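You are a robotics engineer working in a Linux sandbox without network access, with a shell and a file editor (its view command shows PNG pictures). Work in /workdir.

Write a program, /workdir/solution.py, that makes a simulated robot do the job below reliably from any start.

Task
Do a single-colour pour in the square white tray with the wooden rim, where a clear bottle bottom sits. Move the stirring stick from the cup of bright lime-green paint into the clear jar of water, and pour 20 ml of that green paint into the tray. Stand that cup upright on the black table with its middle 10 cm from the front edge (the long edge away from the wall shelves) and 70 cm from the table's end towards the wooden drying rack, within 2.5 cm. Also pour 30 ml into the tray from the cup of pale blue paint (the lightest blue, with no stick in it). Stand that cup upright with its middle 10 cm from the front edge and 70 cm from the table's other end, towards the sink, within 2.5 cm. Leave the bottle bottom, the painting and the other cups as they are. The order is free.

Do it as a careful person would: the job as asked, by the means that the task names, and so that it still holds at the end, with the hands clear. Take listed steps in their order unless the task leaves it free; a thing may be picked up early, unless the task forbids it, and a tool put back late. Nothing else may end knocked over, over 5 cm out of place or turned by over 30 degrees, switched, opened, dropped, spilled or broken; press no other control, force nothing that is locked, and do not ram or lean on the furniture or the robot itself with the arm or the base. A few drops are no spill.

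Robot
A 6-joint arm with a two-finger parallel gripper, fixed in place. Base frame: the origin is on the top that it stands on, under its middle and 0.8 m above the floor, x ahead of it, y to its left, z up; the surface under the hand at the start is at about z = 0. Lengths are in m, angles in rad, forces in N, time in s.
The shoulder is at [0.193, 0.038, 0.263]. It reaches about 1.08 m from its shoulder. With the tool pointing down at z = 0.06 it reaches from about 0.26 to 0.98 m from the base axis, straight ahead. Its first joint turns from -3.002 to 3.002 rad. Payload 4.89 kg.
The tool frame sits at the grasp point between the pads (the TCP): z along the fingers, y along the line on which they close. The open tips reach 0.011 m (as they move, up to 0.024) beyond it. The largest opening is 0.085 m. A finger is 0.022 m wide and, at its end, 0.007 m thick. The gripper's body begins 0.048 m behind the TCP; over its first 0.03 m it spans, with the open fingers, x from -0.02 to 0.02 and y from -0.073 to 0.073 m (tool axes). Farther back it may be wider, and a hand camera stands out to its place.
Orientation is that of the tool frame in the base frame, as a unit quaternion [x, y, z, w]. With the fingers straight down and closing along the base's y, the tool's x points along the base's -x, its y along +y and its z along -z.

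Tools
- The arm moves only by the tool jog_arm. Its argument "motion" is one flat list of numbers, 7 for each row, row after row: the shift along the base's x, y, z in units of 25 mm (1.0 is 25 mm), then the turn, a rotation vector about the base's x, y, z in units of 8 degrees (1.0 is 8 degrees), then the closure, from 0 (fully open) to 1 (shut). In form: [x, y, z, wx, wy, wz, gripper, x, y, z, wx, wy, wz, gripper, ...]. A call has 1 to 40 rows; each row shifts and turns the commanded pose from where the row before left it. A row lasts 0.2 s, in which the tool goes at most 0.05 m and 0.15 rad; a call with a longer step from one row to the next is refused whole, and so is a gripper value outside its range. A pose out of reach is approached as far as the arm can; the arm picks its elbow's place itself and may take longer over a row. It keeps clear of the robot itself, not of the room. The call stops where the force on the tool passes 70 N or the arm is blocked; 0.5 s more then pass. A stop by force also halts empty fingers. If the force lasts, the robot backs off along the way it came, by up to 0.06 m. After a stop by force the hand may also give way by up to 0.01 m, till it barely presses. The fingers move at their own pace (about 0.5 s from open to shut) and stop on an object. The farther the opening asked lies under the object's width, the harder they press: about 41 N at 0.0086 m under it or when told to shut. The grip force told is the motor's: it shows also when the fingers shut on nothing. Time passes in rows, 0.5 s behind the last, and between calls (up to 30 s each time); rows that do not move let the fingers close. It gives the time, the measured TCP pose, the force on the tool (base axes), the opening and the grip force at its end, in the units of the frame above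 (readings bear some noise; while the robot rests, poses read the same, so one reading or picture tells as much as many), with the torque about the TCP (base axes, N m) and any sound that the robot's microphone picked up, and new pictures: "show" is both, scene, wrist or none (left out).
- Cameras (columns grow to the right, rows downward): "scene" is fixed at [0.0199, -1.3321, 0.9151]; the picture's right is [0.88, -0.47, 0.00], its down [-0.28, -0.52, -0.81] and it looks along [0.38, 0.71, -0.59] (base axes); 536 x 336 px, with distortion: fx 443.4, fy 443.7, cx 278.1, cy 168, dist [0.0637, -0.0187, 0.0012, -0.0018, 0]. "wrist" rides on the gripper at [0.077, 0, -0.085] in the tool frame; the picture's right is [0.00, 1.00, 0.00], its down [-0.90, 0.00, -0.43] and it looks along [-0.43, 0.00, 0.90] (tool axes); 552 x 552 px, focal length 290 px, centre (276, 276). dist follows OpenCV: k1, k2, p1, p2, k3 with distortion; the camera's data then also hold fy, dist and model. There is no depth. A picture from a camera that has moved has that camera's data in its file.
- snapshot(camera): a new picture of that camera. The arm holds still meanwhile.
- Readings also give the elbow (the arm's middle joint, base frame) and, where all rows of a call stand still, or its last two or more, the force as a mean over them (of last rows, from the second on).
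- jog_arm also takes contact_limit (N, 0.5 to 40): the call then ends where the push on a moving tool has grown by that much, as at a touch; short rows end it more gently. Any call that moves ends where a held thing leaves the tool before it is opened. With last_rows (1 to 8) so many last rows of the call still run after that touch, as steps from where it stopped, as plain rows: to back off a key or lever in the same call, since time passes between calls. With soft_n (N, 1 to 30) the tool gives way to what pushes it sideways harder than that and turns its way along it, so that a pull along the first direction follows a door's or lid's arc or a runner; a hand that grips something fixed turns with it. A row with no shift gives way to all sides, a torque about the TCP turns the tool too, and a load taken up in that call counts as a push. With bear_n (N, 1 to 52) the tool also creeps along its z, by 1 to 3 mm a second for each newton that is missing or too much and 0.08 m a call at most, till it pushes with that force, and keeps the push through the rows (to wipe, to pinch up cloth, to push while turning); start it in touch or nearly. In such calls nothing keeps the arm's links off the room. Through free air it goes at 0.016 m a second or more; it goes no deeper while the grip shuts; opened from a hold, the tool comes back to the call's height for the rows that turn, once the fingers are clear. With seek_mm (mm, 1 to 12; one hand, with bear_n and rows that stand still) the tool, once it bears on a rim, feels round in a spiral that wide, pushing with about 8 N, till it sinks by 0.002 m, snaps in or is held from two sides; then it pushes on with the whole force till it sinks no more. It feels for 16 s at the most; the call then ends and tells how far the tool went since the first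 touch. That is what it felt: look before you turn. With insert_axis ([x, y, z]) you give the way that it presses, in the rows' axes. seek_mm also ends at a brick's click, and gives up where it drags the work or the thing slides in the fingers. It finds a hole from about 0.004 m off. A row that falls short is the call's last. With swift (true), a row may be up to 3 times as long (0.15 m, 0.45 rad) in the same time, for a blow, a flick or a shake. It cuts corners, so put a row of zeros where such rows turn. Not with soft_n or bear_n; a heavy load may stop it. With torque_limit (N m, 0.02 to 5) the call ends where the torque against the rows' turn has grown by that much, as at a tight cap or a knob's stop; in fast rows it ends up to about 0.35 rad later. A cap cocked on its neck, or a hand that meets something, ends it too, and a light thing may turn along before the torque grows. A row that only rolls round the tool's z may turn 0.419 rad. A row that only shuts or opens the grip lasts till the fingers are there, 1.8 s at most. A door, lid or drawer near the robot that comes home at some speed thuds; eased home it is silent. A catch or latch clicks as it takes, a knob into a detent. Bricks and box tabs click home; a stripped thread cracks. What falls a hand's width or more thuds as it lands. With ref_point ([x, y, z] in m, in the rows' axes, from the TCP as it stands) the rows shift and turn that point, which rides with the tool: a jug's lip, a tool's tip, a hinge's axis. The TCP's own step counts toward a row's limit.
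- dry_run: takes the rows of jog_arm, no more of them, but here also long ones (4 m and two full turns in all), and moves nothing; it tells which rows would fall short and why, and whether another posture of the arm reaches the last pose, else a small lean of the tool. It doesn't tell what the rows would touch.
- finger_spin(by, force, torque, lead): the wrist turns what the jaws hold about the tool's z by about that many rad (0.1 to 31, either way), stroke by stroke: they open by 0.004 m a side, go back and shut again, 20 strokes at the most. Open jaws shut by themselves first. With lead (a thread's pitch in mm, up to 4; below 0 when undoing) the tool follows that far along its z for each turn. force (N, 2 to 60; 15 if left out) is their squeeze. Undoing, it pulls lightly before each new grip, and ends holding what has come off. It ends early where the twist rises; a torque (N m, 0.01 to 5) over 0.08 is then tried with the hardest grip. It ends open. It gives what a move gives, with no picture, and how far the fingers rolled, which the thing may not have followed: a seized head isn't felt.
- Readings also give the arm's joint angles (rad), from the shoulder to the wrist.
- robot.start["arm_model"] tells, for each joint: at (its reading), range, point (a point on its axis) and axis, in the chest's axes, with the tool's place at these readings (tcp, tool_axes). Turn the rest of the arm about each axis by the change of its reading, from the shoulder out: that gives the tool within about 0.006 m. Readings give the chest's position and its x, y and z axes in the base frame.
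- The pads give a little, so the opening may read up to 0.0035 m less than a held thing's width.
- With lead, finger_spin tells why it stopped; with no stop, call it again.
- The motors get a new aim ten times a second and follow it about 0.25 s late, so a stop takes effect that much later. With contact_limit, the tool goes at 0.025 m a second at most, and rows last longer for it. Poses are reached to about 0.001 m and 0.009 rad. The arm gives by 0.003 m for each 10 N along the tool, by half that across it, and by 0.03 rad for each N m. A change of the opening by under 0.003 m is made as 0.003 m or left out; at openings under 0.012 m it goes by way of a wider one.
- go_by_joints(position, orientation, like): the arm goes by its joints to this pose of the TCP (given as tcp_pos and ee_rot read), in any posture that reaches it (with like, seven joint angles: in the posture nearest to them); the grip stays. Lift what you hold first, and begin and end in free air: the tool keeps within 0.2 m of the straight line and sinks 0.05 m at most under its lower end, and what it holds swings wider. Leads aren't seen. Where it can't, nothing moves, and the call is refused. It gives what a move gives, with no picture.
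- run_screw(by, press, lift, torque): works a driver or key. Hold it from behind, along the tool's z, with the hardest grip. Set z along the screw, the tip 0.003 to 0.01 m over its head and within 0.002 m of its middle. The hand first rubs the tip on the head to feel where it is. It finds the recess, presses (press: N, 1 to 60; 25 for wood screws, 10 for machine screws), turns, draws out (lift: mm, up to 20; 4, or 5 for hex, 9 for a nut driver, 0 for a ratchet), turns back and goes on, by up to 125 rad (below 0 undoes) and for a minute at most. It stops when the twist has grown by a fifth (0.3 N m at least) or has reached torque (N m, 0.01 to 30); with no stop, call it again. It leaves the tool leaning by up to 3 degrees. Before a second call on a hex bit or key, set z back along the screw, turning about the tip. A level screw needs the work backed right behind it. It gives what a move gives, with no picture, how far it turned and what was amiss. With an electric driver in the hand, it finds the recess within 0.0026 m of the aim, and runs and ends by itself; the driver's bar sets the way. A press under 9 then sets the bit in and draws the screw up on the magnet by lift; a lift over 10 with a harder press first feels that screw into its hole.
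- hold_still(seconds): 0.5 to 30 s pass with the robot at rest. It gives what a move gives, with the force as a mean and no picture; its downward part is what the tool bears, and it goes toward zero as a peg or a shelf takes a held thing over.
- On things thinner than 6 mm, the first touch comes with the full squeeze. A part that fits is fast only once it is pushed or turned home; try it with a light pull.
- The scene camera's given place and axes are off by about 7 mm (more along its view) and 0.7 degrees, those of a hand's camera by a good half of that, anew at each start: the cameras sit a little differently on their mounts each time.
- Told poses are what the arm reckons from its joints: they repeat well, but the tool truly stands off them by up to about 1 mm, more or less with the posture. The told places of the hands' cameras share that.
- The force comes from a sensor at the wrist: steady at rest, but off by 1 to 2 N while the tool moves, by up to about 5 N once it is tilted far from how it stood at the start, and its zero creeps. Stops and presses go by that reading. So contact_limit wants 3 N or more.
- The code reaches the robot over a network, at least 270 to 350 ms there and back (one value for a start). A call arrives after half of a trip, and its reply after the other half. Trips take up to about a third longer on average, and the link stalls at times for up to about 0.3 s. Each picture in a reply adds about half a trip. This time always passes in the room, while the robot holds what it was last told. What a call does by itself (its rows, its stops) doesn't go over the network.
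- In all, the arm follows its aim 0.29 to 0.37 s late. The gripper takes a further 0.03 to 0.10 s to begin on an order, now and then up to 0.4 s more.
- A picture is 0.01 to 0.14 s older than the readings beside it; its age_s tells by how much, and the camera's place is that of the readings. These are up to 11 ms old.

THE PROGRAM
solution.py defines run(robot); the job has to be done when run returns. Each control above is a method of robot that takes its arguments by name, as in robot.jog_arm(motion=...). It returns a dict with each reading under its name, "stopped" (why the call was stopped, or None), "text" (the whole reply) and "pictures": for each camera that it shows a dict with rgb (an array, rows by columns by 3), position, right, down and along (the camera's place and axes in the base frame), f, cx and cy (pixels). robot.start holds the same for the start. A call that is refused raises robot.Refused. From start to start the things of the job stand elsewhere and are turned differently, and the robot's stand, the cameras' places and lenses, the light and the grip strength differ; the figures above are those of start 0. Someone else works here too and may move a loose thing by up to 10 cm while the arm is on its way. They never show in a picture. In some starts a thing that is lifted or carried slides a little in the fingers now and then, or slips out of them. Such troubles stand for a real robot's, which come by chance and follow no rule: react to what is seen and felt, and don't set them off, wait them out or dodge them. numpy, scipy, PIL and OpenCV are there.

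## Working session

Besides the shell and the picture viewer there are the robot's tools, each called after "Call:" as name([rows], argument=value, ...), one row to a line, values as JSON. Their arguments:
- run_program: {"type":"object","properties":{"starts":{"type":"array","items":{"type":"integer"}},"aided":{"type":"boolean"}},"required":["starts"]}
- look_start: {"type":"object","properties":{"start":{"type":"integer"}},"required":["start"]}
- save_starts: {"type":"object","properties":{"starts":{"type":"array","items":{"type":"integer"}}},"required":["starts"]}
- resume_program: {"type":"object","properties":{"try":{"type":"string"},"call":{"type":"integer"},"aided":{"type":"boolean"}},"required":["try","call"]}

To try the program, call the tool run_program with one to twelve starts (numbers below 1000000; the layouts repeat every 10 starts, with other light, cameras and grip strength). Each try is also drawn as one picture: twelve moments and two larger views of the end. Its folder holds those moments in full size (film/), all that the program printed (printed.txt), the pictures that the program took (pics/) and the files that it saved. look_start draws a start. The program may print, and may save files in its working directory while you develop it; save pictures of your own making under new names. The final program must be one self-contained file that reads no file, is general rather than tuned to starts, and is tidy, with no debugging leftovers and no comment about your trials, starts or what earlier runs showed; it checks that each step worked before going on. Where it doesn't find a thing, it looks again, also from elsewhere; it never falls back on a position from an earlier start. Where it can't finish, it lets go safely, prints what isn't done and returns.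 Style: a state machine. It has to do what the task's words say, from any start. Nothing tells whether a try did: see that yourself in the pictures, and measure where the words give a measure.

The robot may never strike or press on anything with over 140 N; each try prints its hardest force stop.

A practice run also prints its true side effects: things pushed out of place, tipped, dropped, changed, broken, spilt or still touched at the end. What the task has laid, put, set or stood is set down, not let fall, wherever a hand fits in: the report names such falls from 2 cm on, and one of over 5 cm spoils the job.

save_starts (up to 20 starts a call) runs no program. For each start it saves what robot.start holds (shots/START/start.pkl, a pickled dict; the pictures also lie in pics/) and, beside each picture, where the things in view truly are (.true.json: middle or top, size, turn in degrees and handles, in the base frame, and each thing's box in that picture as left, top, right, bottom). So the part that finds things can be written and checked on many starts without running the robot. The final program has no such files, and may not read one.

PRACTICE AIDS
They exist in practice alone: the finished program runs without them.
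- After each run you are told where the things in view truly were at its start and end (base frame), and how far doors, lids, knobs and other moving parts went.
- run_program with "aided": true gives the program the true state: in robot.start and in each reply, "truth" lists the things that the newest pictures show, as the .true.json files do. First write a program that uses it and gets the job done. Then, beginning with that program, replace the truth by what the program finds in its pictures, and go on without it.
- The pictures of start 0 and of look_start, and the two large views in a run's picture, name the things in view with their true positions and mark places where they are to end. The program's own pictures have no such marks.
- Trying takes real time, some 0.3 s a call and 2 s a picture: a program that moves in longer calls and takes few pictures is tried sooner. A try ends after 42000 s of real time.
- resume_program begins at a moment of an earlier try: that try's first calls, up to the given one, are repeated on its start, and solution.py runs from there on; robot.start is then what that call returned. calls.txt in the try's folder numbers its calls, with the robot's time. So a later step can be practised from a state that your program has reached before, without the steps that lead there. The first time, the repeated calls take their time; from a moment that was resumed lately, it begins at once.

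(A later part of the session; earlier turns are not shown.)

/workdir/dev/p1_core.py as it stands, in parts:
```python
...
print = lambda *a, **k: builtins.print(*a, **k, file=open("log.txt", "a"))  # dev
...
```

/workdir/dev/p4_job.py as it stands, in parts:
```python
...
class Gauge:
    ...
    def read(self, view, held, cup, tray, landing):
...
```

```bash
cd /workdir
cat > dev/sumlog.py <<'EOF'
import sys,glob,re,numpy as np
def pours(f):
    t=open(f).read(); out=[]
    for part in t.split('] pour\n')[1:]:
        part=part.split('\n[')[0]
        rows=[tuple(map(float,m)) for m in re.findall(r'area ([\d.]+) level ([\d.]+) .*? ([\d.]+) tilt ([\d.]+) poured',part)]
        allr=[tuple(map(float,m)) for m in re.findall(r'area ([\d.]+) level ([\d.]+) ',part)]
        out.append((part,np.array(rows),np.array(allr)))
    return out
if __name__=='__main__':
  for f in sorted(glob.glob(f'/workdir/runs/{sys.argv[1]}_start*/log.txt'),key=lambda f:int(re.findall(r'start(\d+)',f)[0])):
    for k,(part,r,a) in enumerate(pours(f)):
        th=re.search(r'thin (\w+) ([\d.]+) ([\d.]+) ([\d.]+)',part); sk=re.search(r'\] (-?[\d.e-]+) \[',part)
        print(re.findall(r'start(\d+)',f)[0].rjust(3),k,'dir %4.0f'%float(sk[1]),th and '%5s V0 %.1f cap %.0f onset %.1f'%(th[1],*map(float,th.groups()[1:])),'| stop tilt %.1f area %.1f lev %.1f'%tuple(r[-1,[3,0,1]]),'| after area',a[-3:,0],'lev',a[-3:,1],'n',part.count('  poured ['))
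EOF
python dev/sumlog.py 019; grep -h "table" runs/019_start7/log.txt; grep -h -E "stands|set down" runs/019_start7/log.txt
```

```text
  0 0 dir -180 False V0 39.2 cap 26 onset 73.4 | stop tilt 79.2 area 58.1 lev 25.6 | after area [62.1 65.  65. ] lev [49.2 31.6 17.3] n 1
  0 1 dir -150 False V0 39.9 cap 23 onset 74.5 | stop tilt 83.2 area 83.7 lev 17.1 | after area [86.  88.2 87.5] lev [37.1 36.7  7.8] n 1
  1 0 dir -180 False V0 37.5 cap 27 onset 73.2 | stop tilt 79.6 area 57.6 lev 22.0 | after area [63.2 63.2 62.9] lev [48.8 36.8 16.6] n 1
  1 1 dir -150  True V0 51.1 cap 45 onset 67.3 | stop tilt 76.2 area 53.8 lev 19.3 | after area [77.8 77.8 77.8] lev [20.8 21.6 20.8] n 4
  2 0 dir -180 False V0 27.7 cap 12 onset 79.2 | stop tilt 86.8 area 54.8 lev 16.1 | after area [56.9 61.4 61.8] lev [29.7 29.3 25.6] n 1
  2 1 dir -150  True V0 37.1 cap 79 onset 57.6 | stop tilt 91.8 area 98.0 lev 9.7 | after area [97.1 62.5 98. ] lev [11.6 10.8  9.7] n 0
  3 0 dir -180 False V0 27.2 cap 12 onset 79.3 | stop tilt 85.6 area 54.9 lev 12.2 | after area [58.1 59.4 59.4] lev [17.3 16.3 24.3] n 1
  3 1 dir -150 False V0 36.8 cap 24 onset 74.2 | stop tilt 81.6 area 77.1 lev 18.0 | after area [79.9 81.9 82.7] lev [40.3  8.7  6.1] n 1
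  4 0 dir -180 False V0 38.6 cap 26 onset 73.4 | stop tilt 77.2 area 54.9 lev 27.5 | after area [62.5 63.9 64.2] lev [26.2 39.  26.1] n 1
  4 1 dir -165  True V0 40.2 cap 90 onset 54.2 | stop tilt 82.8 area 87.6 lev 9.3 | after area [87.8 89.  87.6] lev [5.9 5.4 5.2] n 2
  5 0 dir -180 False V0 37.5 cap 12 onset 79.3 | stop tilt 82.4 area 55.8 lev 18.8 | after area [59.1 60.7 60.2] lev [19.7 49.4 29.4] n 1
  5 1 dir -150 False V0 38.3 cap 27 onset 73.2 | stop tilt 82.8 area 81.8 lev 14.0 | after area [84.8 87.7 87.4] lev [40.3 33.5 34.4] n 1
  6 0 dir -180 False V0 33.3 cap 20 onset 75.6 | stop tilt 82.8 area 61.1 lev 20.9 | after area [63.5 67.1 69.9] lev [45.  24.4 33.7] n 1
  6 1 dir -150 False V0 39.1 cap 27 onset 73.0 | stop tilt 83.6 area 83.2 lev 17.8 | after area [68.9 86.6 87.4] lev [41.5 38.9  6.8] n 1
  7 0 dir -180 False V0 34.0 cap 14 onset 78.1 | stop tilt 87.2 area 56.0 lev 17.5 | after area [59.2 63.  64.5] lev [39.2 15.9 15.3] n 1
  7 1 dir -150  True V0 51.6 cap 52 onset 65.1 | stop tilt 74.4 area 72.1 lev 21.1 | after area [76.2 76.8 76.2] lev [23.1 23.1 24. ] n 3
  8 0 dir -180 False V0 38.7 cap 30 onset 71.9 | stop tilt 78.4 area 56.3 lev 27.9 | after area [60.7 61.8 61.8] lev [27.1 54.8 34.9] n 1
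  8 1 dir -150 False V0 40.8 cap 9 onset 80.7 | stop tilt 89.2 area 80.3 lev 9.7 | after area [82.9 83.4 84.7] lev [34.7 32.3  8.9] n 1
  9 0 dir -180 False V0 35.7 cap 27 onset 73.2 | stop tilt 78.8 area 55.8 lev 26.3 | after area [59.9 61.1 61.1] lev [29.  35.5 38.5] n 1
  9 1 dir -180  True V0 40.0 cap 91 onset 53.8 | stop tilt 87.6 area 98.0 lev 13.8 | after area [98.  99.1 98.2] lev [19.  11.9  9.3] n 2
 11 0 dir -180 False V0 40.7 cap 24 onset 74.3 | stop tilt 77.6 area 56.3 lev 25.7 | after area [59.4 61.6 61.6] lev [50.5 47.5 50.5] n 1
 11 1 dir -150  True V0 41.4 cap 65 onset 61.3 | stop tilt 84.6 area 92.8 lev 11.6 | after area [94.  95.4 96.2] lev [31.   7.9  7.3] n 1
 12 0 dir -180 False V0 36.4 cap 27 onset 73.1 | stop tilt 79.6 area 62.2 lev 30.2 | after area [68.5 68.5 68.8] lev [46.8 36.7 36.8] n 1
 12 1 dir -150 False V0 38.3 cap 21 onset 75.5 | stop tilt 84.4 area 84.1 lev 16.4 | after area [86.  89.1 89.8] lev [31.8 36.3  6.4] n 1
  table Table(corner=array([-0.24811877,  0.03317271,  0.        ]), along=array([ 0.70742192, -0.7067915 ,  0.        ]), length=np.float64(1.9006165994873208)) lens [-2.   1.5 -6.1 -7.7 -6.6 -3.3]
  set down True [ 0.3 -0.3  0.9]
  stands [ -6.3 -11.1   0. ] [ 0.31775572 -0.39083914  0.        ]
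  set down True [ 0.9  0.4 -2.2]
  stands [1.4 1.  0. ] [ 0.67190288 -0.7446707   0.        ]
```

```bash
cd /workdir; ls; ls dev; wc -l dev/p*.py; cat dev/build.sh
```

```text
dev
pics
runs
shots
solution.py
start0
__pycache__
build.sh
dump.py
lens.pkl
lib.py
logsheet.py
mont.py
ov.py
p1_core.py
p2_vision.py
p3_scene.py
p4_job.py
param.json
ring0.py
ring1.py
rp.py
sheet.py
sumlog.py
t2.py
t3.py
t_cups.py
t_level.py
t_pud.py
t_pud2.py
t_stick.py
t_table.py
tail_dump.py
truth.py
  426 dev/p1_core.py
  596 dev/p2_vision.py
  212 dev/p3_scene.py
  529 dev/p4_job.py
 1763 total
#!/bin/sh
# build.sh [final] [tail.py]: solution.py from the parts; "final" drops the lines marked dev
cd /workdir/dev
if [ "$1" = final ]; then cat p1_core.py p2_vision.py p3_scene.py p4_job.py | grep -v '# dev$' > ../solution.py
else cat p1_core.py p2_vision.py p3_scene.py p4_job.py $1 | grep -v 'import \*  # dev$' > ../solution.py; fi
python -c "import ast;ast.parse(open('/workdir/solution.py').read())" && wc -l ../solution.py
```

```bash
cd /workdir; cat dev/p1_core.py
```

```text
"""Paint pour: stick into the jar, measured pours into the tray, cups to their places.

Lengths are in m, angles in rad and volumes in ml. Poses are 4 x 4 matrices in the base frame.
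"""
from copy import copy
from dataclasses import dataclass

import cv2
import numpy as np
from scipy.ndimage import gaussian_filter1d, map_coordinates, maximum_filter
from scipy.optimize import brentq, least_squares
from scipy.spatial.transform import Rotation

import builtins  # dev
print = lambda *a, **k: builtins.print(*a, **k, file=open("log.txt", "a"))  # dev
DEG = np.pi / 180
UP = np.array([0.0, 0.0, 1.0])

# What the job asks for.
GREEN_ML, BLUE_ML = 20.0, 30.0
FROM_FRONT, FROM_END, PLACE_TOLERANCE = 0.10, 0.70, 0.025

# Sizes of the things.
CUP_HEIGHT, CUP_FOOT, CUP_INNER_FOOT, CUP_FLOOR = 0.080, 0.024, 0.0235, 0.002
RIM_INNER, RIM_MIDDLE, RIM_OUTER = 0.0335, 0.0345, 0.0355
JAR_RADIUS, JAR_HEIGHT, JAR_FLOOR = 0.042, 0.100, 0.004
STICK_LENGTH, STICK_WIDTH = 0.114, 0.010
TRAY_HALF, TRAY_INNER_HALF, TRAY_HEIGHT, TRAY_FLOOR = 0.110, 0.100, 0.022, 0.006
BOTTLE_RADIUS, BOTTLE_FOOT, BOTTLE_TOP = 0.050, 0.048, 0.052
PUDDLE_DEPTH = 0.0035
TABLE_LENGTH, TABLE_WIDTH = 1.9, 1.0

# The hand.
FULL_GAP = 0.085
CAMERA_PLACE = np.array([0.077, 0.0, -0.085])
CAMERA_AXES = Rotation.from_euler("ZX", [90, -25.5], degrees=True).as_matrix()
TRAVEL_HEIGHT = 0.22


class Trouble(Exception):
    """A step did not work; the state machine decides what follows."""


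# ---------------------------------------------------------------- geometry

def unit(v):
    v = np.asarray(v, float)
    return v / np.linalg.norm(v, axis=-1, keepdims=True)


def heading(angle):
    """Level unit vectors at these angles from the base's x."""
    angle = np.asarray(angle, float)
    return np.stack([np.cos(angle), np.sin(angle), np.zeros_like(angle)], -1)


def leaning(side, lean):
    """Unit vectors that lean from the upright by these angles towards these headings."""
    lean = np.asarray(lean, float)[..., None]
    return heading(side) * np.sin(lean) + UP * np.cos(lean)


def azimuth(v):
    return np.arctan2(v[..., 1], v[..., 0])


def wrap(angle):
    return (angle + np.pi) % (2 * np.pi) - np.pi


def at_height(point, z):
    return np.array([point[0], point[1], z])


def flat_distance(a, b):
    return float(np.hypot(a[0] - b[0], a[1] - b[1]))


def turn(rotation_vector):
    return Rotation.from_rotvec(rotation_vector).as_matrix()


def turn_between(a, b):
    """The rotation vector that takes pose a's axes to pose b's."""
    return Rotation.from_matrix(b[:3, :3] @ a[:3, :3].T).as_rotvec()


def axis_turns(axis, angles):
    return turn(np.multiply.outer(angles, np.eye(3)[axis]))


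def make_pose(position, axes):
    pose = np.eye(4)
    pose[:3, :3], pose[:3, 3] = axes, position
    return pose


def shifted(pose, offset):
    return make_pose(pose[:3, 3] + offset, pose[:3, :3])


def turned_about(pose, point, rotation_vector):
    spin = turn(rotation_vector)
    return make_pose(point + spin @ (pose[:3, 3] - point), spin @ pose[:3, :3])


def apply(pose, points):
    return np.asarray(points) @ pose[:3, :3].T + pose[:3, 3]


def tool_axes(yaw, pitch):
    """Fingers point along yaw and down by pitch, close level, and the camera is on top."""
    z = heading(yaw) * np.cos(pitch) - UP * np.sin(pitch)
    x = heading(yaw) * np.sin(pitch) + UP * np.cos(pitch)
    return np.column_stack([x, np.cross(z, x), z])


def straight(a, b, step=0.02, step_turn=0.08):
    """Poses from a to b on a straight line, both ends included."""
    shift, spin = b[:3, 3] - a[:3, 3], turn_between(a, b)
    count = int(np.ceil(max(np.linalg.norm(shift) / step, np.linalg.norm(spin) / step_turn, 1)))
    return [make_pose(a[:3, 3] + t * shift, turn(t * spin) @ a[:3, :3])
            for t in np.linspace(0, 1, count + 1)]


def timed_rows(path, step, step_turn):
    """One pose for each row of motion along a path, easing in and out."""
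    legs = list(zip(path, path[1:]))
    spins = [turn_between(a, b) for a, b in legs]
    spans = [max(np.linalg.norm(b[:3, 3] - a[:3, 3]) / step, np.linalg.norm(spin) / step_turn, 1e-6)
             for (a, b), spin in zip(legs, spins)]
    marks = np.concatenate([[0], np.cumsum(spans)])
    for count in range(1, 10000):
        rows = np.arange(count)
        pace = np.minimum(1, np.minimum(rows + 1, count - rows) / 3)
        if pace.sum() >= marks[-1]:
            break
    poses = []
    for mark in np.cumsum(pace) * marks[-1] / pace.sum():
        i = min(np.searchsorted(marks, mark) - 1, len(legs) - 1)
        (a, b), t = legs[i], (mark - marks[i]) / spans[i]
        poses.append(make_pose(a[:3, 3] + t * (b[:3, 3] - a[:3, 3]), turn(t * spins[i]) @ a[:3, :3]))
    return poses


# ---------------------------------------------------------------- the arm's shape

def tip_reach(gap):
    """How far the fingertips stand beyond the TCP at this opening."""
    return float(np.interp(gap, [0, 0.025, 0.045, 0.065, FULL_GAP], [0.024, 0.0235, 0.0215, 0.017, 0.011]))


def hand_spheres(gap):
    """The fingers, their links, the gripper's body and the camera as (x, y, z, radius) in tool axes."""
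    tip, half = tip_reach(gap), gap / 2
    spheres = [(0, 0, -0.068, 0.020), (0, 0, -0.105, 0.042), (0, 0, -0.14, 0.042),
               (0.082, 0, -0.096, 0.036), (0.05, 0, -0.125, 0.025)]
    for side in (-1, 1):
        for x in (-0.0075, 0, 0.0075):
            spheres += [(x, side * (half + 0.0035), tip - back, 0.0042) for back in (0.0035, 0.012, 0.022)]
            spheres.append((x, side * (half + 0.007), tip - 0.034, 0.008))
        spheres += [(0, side * (half + 0.011), tip - 0.055, 0.017),
                    (0, side * (half + 0.011), tip - 0.078, 0.022),
                    (0, side * 0.03, -0.09, 0.025)]
    return np.array(spheres)


class Kinematics:
    """Closed-form kinematics of the six joints, with the elbow up and the wrist unflipped."""

    TOOL_DOWN = np.diag([-1.0, 1.0, -1.0])
    FIRST_JOINT_LIMIT = 1.7

    def __init__(self, start):
        model = start["arm_model"]
        self.used = [i for i, axis in enumerate(model["axis"]) if np.any(axis)]
        points = np.array(model["point"])[self.used]
        side = np.array(model["axis"][self.used[1]])
        links = np.diff(points, axis=0)
        in_plane = np.linalg.norm(links - np.outer(links @ side, side), axis=1)
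        self.origin = points[0] + start["chest position"]
        self.upper, self.fore = in_plane[1], in_plane[2]
        self.shoulder_offset = links[0] @ side
        self.offset = (points[4] - points[0]) @ side
        flange = np.array(model["tcp"]) - points[4]
        self.tool = flange @ model["axis"][self.used[5]]
        self.wrist = np.sqrt(flange @ flange - self.tool ** 2)
        limits = np.array(model["range"])[self.used]
        self.low, self.high = limits[:, 0] + 0.05, limits[:, 1] - 0.05
        self.low[0], self.high[0] = -self.FIRST_JOINT_LIMIT, self.FIRST_JOINT_LIMIT
        self.low[2], self.low[4] = 0.25, 0.35
        self.high[4] = np.pi - 0.35

    def _links(self, q):
        """The elbow, the three wrist points and the poses for rows of joint angles."""
        out, side = heading(q[:, 0]), heading(q[:, 0] + np.pi / 2)

        def lean(angle):
            return out * np.sin(angle)[:, None] + UP * np.cos(angle)[:, None]

        bend = q[:, 1] + q[:, 2] - q[:, 3]
        elbow = self.origin + self.upper * lean(q[:, 1])
        first = elbow + self.fore * lean(q[:, 1] + q[:, 2])
        second = first + self.offset * side
        third = second + self.wrist * lean(bend + np.pi / 2)
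        poses = np.tile(np.eye(4), (len(q), 1, 1))
        poses[:, :3, :3] = (axis_turns(2, q[:, 0]) @ axis_turns(1, bend) @ axis_turns(0, np.pi / 2 - q[:, 4])
                            @ self.TOOL_DOWN @ axis_turns(2, q[:, 5]))
        poses[:, :3, 3] = third + self.tool * poses[:, :3, 2]
        return elbow, first, second, third, poses

    def poses(self, q):
        return self._links(np.atleast_2d(q))[-1]

    def joints(self, poses):
        """Joint angles for each pose; rows that are out of reach or range are NaN."""
        poses = np.reshape(poses, (-1, 4, 4))
        axes = poses[:, :3, :3]
        centre = poses[:, :3, 3] - self.tool * axes[:, :, 2] - self.origin
        with np.errstate(invalid="ignore"):
            radius = np.maximum(np.hypot(centre[:, 0], centre[:, 1]), self.offset)
            q0 = azimuth(centre) - np.arcsin(self.offset / radius)
            local = axis_turns(2, -q0) @ axes
            q4 = np.arccos(np.clip(local[:, 1, 2], -1, 1))
            bend = np.arctan2(-local[:, 0, 2], -local[:, 2, 2])
            unrolled = axis_turns(1, bend) @ axis_turns(0, np.pi / 2 - q4) @ self.TOOL_DOWN
            roll = unrolled.transpose(0, 2, 1) @ local
            q5 = np.arctan2(roll[:, 1, 0], roll[:, 0, 0])
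            x = np.sum(centre * heading(q0), 1) - self.wrist * np.cos(bend)
            z = centre[:, 2] + self.wrist * np.sin(bend)
            q2 = np.arccos((x * x + z * z - self.upper ** 2 - self.fore ** 2) / (2 * self.upper * self.fore))
            q1 = np.arctan2(x, z) - np.arctan2(self.fore * np.sin(q2), self.upper + self.fore * np.cos(q2))
            q3 = (q1 + q2 - bend - self.low[3]) % (2 * np.pi) + self.low[3]
            q = np.column_stack([q0, q1, q2, q3, q4, q5])
            q[~np.all((q >= self.low) & (q <= self.high), 1)] = np.nan
        return q

    def reaches(self, poses):
        return not np.isnan(self.joints(poses)).any()

    def spheres(self, q):
        """The arm's links as spheres: (centres, radii) of the wrist, and of the long links."""
        elbow, first, second, third, poses = self._links(q)
        side, along = heading(q[:, 0] + np.pi / 2), poses[:, :3, 2]
        across = (third - second) / self.wrist
        wrist = [first - 0.02 * side, first + 0.06 * side, second - 0.02 * across, second + 0.04 * across,
                 third - 0.02 * along, third + 0.03 * along, third + 0.075 * along]
        shoulder = self.origin + self.shoulder_offset * side
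        upper_end = elbow + self.shoulder_offset * side
        long = [elbow + t * (first - elbow) for t in np.linspace(0, 0.9, 8)]
        long += [shoulder + t * (upper_end - shoulder) for t in np.linspace(0, 1, 7)]
        return ((np.stack(wrist, 1), np.full(len(wrist), 0.048)),
                (np.stack(long, 1), np.array([0.06, 0.05] + [0.045] * 6 + [0.065] * 7)))


@dataclass
class Table:
    """The table top: its front corner at the rack's end, the way to the sink's end, and its length."""
    corner: np.ndarray
    along: np.ndarray
    length: float

    @property
    def inward(self):
        return np.cross(UP, self.along)

    def depth(self, points):
        """How far these points lie behind the front edge."""
        return (points - self.corner) @ self.inward

    def point(self, from_rack_end, from_front):
        return self.corner + from_rack_end * self.along + from_front * self.inward


class Room:
    """What the arm must keep off: upright cylinders for the things, and zones for all else."""

    CLUTTER_HEIGHT = 0.035      # the painting, the tray and other flat things
    ARM_FLOOR = 0.10            # the arm's links stay above this anywhere
    BACK_STRIP = 0.72           # bottles and shelves stand beyond this distance from the front edge
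    STAND = (0.0, 0.0, 0.24, 0.34)

    def __init__(self, kinematics, cylinders=(), table=None):
        self.kinematics, self.table = kinematics, table
        self.cylinders = np.array([self.STAND, *cylinders], float)

    def _gaps(self, centres, radii, floor):
        x, y, radius, top = self.cylinders.T
        beside = np.hypot(centres[..., 0, None] - x, centres[..., 1, None] - y) - radius
        above = centres[..., 2, None] - top
        outside = np.hypot(np.maximum(beside, 0), np.maximum(above, 0))
        gaps = (outside + np.minimum(np.maximum(beside, above), 0)).min(-1)
        gaps = np.minimum(gaps, centres[..., 2] - floor)
        if self.table is not None:
            gaps = np.minimum(gaps, self.BACK_STRIP - self.table.depth(centres))
        return (gaps - radii).min()

    def clearance(self, path, tool, floor=CLUTTER_HEIGHT):
        """The least gap along a path for the arm and these tool spheres; -1 if it can't be followed."""
        path = np.reshape(path, (-1, 4, 4))
        q = self.kinematics.joints(path)
        if np.isnan(q).any() or (len(q) > 1 and np.abs(np.diff(q, axis=0)).max() > 0.6):
            return -1.0
        centres = np.einsum("nij,mj->nmi", path[:, :3, :3], tool[:, :3]) + path[:, None, :3, 3]
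        wrist, (long, long_radii) = self.kinematics.spheres(q)
        to_arm = np.linalg.norm(centres[:, :, None] - long[:, None], axis=-1) - tool[:, 3, None] - long_radii
        return float(min(self._gaps(centres, tool[:, 3], floor), self._gaps(*wrist, self.ARM_FLOOR),
                         self._gaps(long[:, :8], long_radii[:8], self.ARM_FLOOR), to_arm.min() - 0.02))


# ---------------------------------------------------------------- moving

class Arm:
    """Sends paths to the robot and keeps track of the pose that it was told to take."""

    def __init__(self, robot):
        self.robot, self.reading = robot, robot.start
        self.kinematics = Kinematics(robot.start)
        self.aim, self.asked_gap = self.pose, FULL_GAP

    @property
    def pose(self):
        return make_pose(self.reading["tcp_pos"], Rotation.from_quat(self.reading["ee_rot"]).as_matrix())

    @property
    def joints(self):
        return np.array(self.reading["joint angles"])[self.kinematics.used]

    @property
    def gap(self):
        return self.reading["finger_gap"]

    @property
    def squeeze(self):
        return self.reading["grasp_force"]

    def jog(self, poses, **options):
        """One row to each pose. Returns why the robot stopped early, or None."""
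        closure = np.interp(self.asked_gap, [0, 0.025, 0.042, 0.060, 0.068, FULL_GAP], [1, 0.7, 0.5, 0.3, 0.2, 0])
        for first in range(0, len(poses), 40):
            motion = []
            for pose in poses[first:first + 40]:
                motion += [*(pose[:3, 3] - self.aim[:3, 3]) / 0.025,
                           *turn_between(self.aim, pose) / (8 * DEG), closure]
                self.aim = pose
            try:
                self.reading = self.robot.jog_arm(motion=[float(x) for x in motion], **options)
            except self.robot.Refused as refusal:
                self.aim = self.pose
                raise Trouble(f"a move was refused: {refusal}") from refusal
            miss, miss_turn = self.pose[:3, 3] - self.aim[:3, 3], turn_between(self.aim, self.pose)
            if self.reading["stopped"] or np.linalg.norm(miss) > 0.008 or np.linalg.norm(miss_turn) > 0.05:
                self.aim = self.pose
                return self.reading["stopped"] or "the arm fell short"
            self.aim = make_pose(self.aim[:3, 3] + 0.2 * miss, turn(0.2 * miss_turn) @ self.aim[:3, :3])
        return None

    def follow(self, path, step=0.04, step_turn=0.12):
        stopped = self.jog(timed_rows([self.aim, *path], step, step_turn))
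        if stopped:
            raise Trouble(f"a move ended early: {stopped}")

    def touch(self, pose, force):
        """Creeps towards a pose till the push grows by this force; tells whether it did."""
        return self.jog(timed_rows([self.aim, pose], 0.0015, 0.02), contact_limit=force) is not None

    def rise(self, height):
        """Goes up till the TCP is this high, drawing in towards the base where the reach requires it."""
        way, inward = max(0.0, height - self.aim[2, 3]), -heading(azimuth(self.aim[:3, 3]))
        goals = [shifted(self.aim, way * (UP + share * inward)) for share in (0, 0.25, 0.5, 1)]
        self.follow([next(filter(self.kinematics.reaches, goals), goals[-1])], step=0.015)

    def set_gap(self, gap):
        self.asked_gap = gap
        self.jog([self.aim])

    def wait(self, seconds):
        self.reading = self.robot.hold_still(seconds=seconds)

    def route(self, goal, room, tool, margin=0.015):
        """A clear path to a pose through joint space, by way of higher poses if need be, or None."""
        here = self.aim
        if not self.kinematics.reaches(here):
            here = self.kinematics.poses(np.clip(self.joints, self.kinematics.low + 0.02, self.kinematics.high - 0.02))[0]
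        for height in (0.0, TRAVEL_HEIGHT, TRAVEL_HEIGHT + 0.12):
            start, end = (shifted(p, UP * max(0, height - p[2, 3])) for p in (here, goal))
            q = self.kinematics.joints([start, end])
            if np.isnan(q).any():
                continue
            swing = list(self.kinematics.poses(np.linspace(q[0], q[1], 2 + int(np.abs(q[1] - q[0]).max() / 0.04))))
            rise, fall = straight(here, start), straight(end, goal)
            if room.clearance(swing, tool) >= margin and room.clearance(fall, tool) >= 0 and self.kinematics.reaches(rise):
                return rise + swing + fall
        return None

    def level_route(self, start, goal, room, tool, margin=0.008):
        """A clear path round the base on which the tool turns about the upright alone, or None."""
        twist = turn_between(start, goal)[2]
        a, b = start[:3, 3], goal[:3, 3]
        t = np.linspace(0, 1, 50)
        for detour in (0, 0.12, 0.25, 0.4, -0.12):
            radius = (1 - t) * np.hypot(*a[:2]) + t * np.hypot(*b[:2]) - detour * np.minimum(1, 2 * np.sin(np.pi * t))
            points = (radius[:, None] * heading((1 - t) * azimuth(a) + t * azimuth(b))
                      + np.outer((1 - t) * a[2] + t * b[2], UP))
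            for angle in (twist, twist - np.copysign(2 * np.pi, twist)):
                path = [make_pose(point, spin @ start[:3, :3]) for point, spin in zip(points, axis_turns(2, t * angle))]
                if room.clearance(path[2:], tool) >= margin:
                    return path + [goal]
        return None

    def viewpoint(self, place, target, room, tool, roll_from=None):
        """The easiest tool pose that has the camera at this place and the target above the fingers."""
        sight = unit(target - place)
        level = unit(np.cross(sight, UP + [1e-3, 0, 0]))
        upright = np.column_stack([level, np.cross(sight, level), sight])
        poses = []
        for roll in np.arange(0, 360, 15) * DEG:
            axes = upright @ turn([0, 0, roll]) @ turn([-12 * DEG, 0, 0]) @ CAMERA_AXES.T
            poses.append(make_pose(place - axes @ CAMERA_PLACE, axes))
        q = self.kinematics.joints(poses)
        wanted = self.joints if roll_from is None else np.append(self.joints[:5], roll_from)
        effort = np.nan_to_num(np.abs(q - wanted) @ [1, 1, 1, 1, 1, 0.7], nan=np.inf)
        for i in np.argsort(effort)[:np.isfinite(effort).sum()]:
            if room.clearance([poses[i]], tool) >= 0.025:
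                return poses[i]
        return None
```

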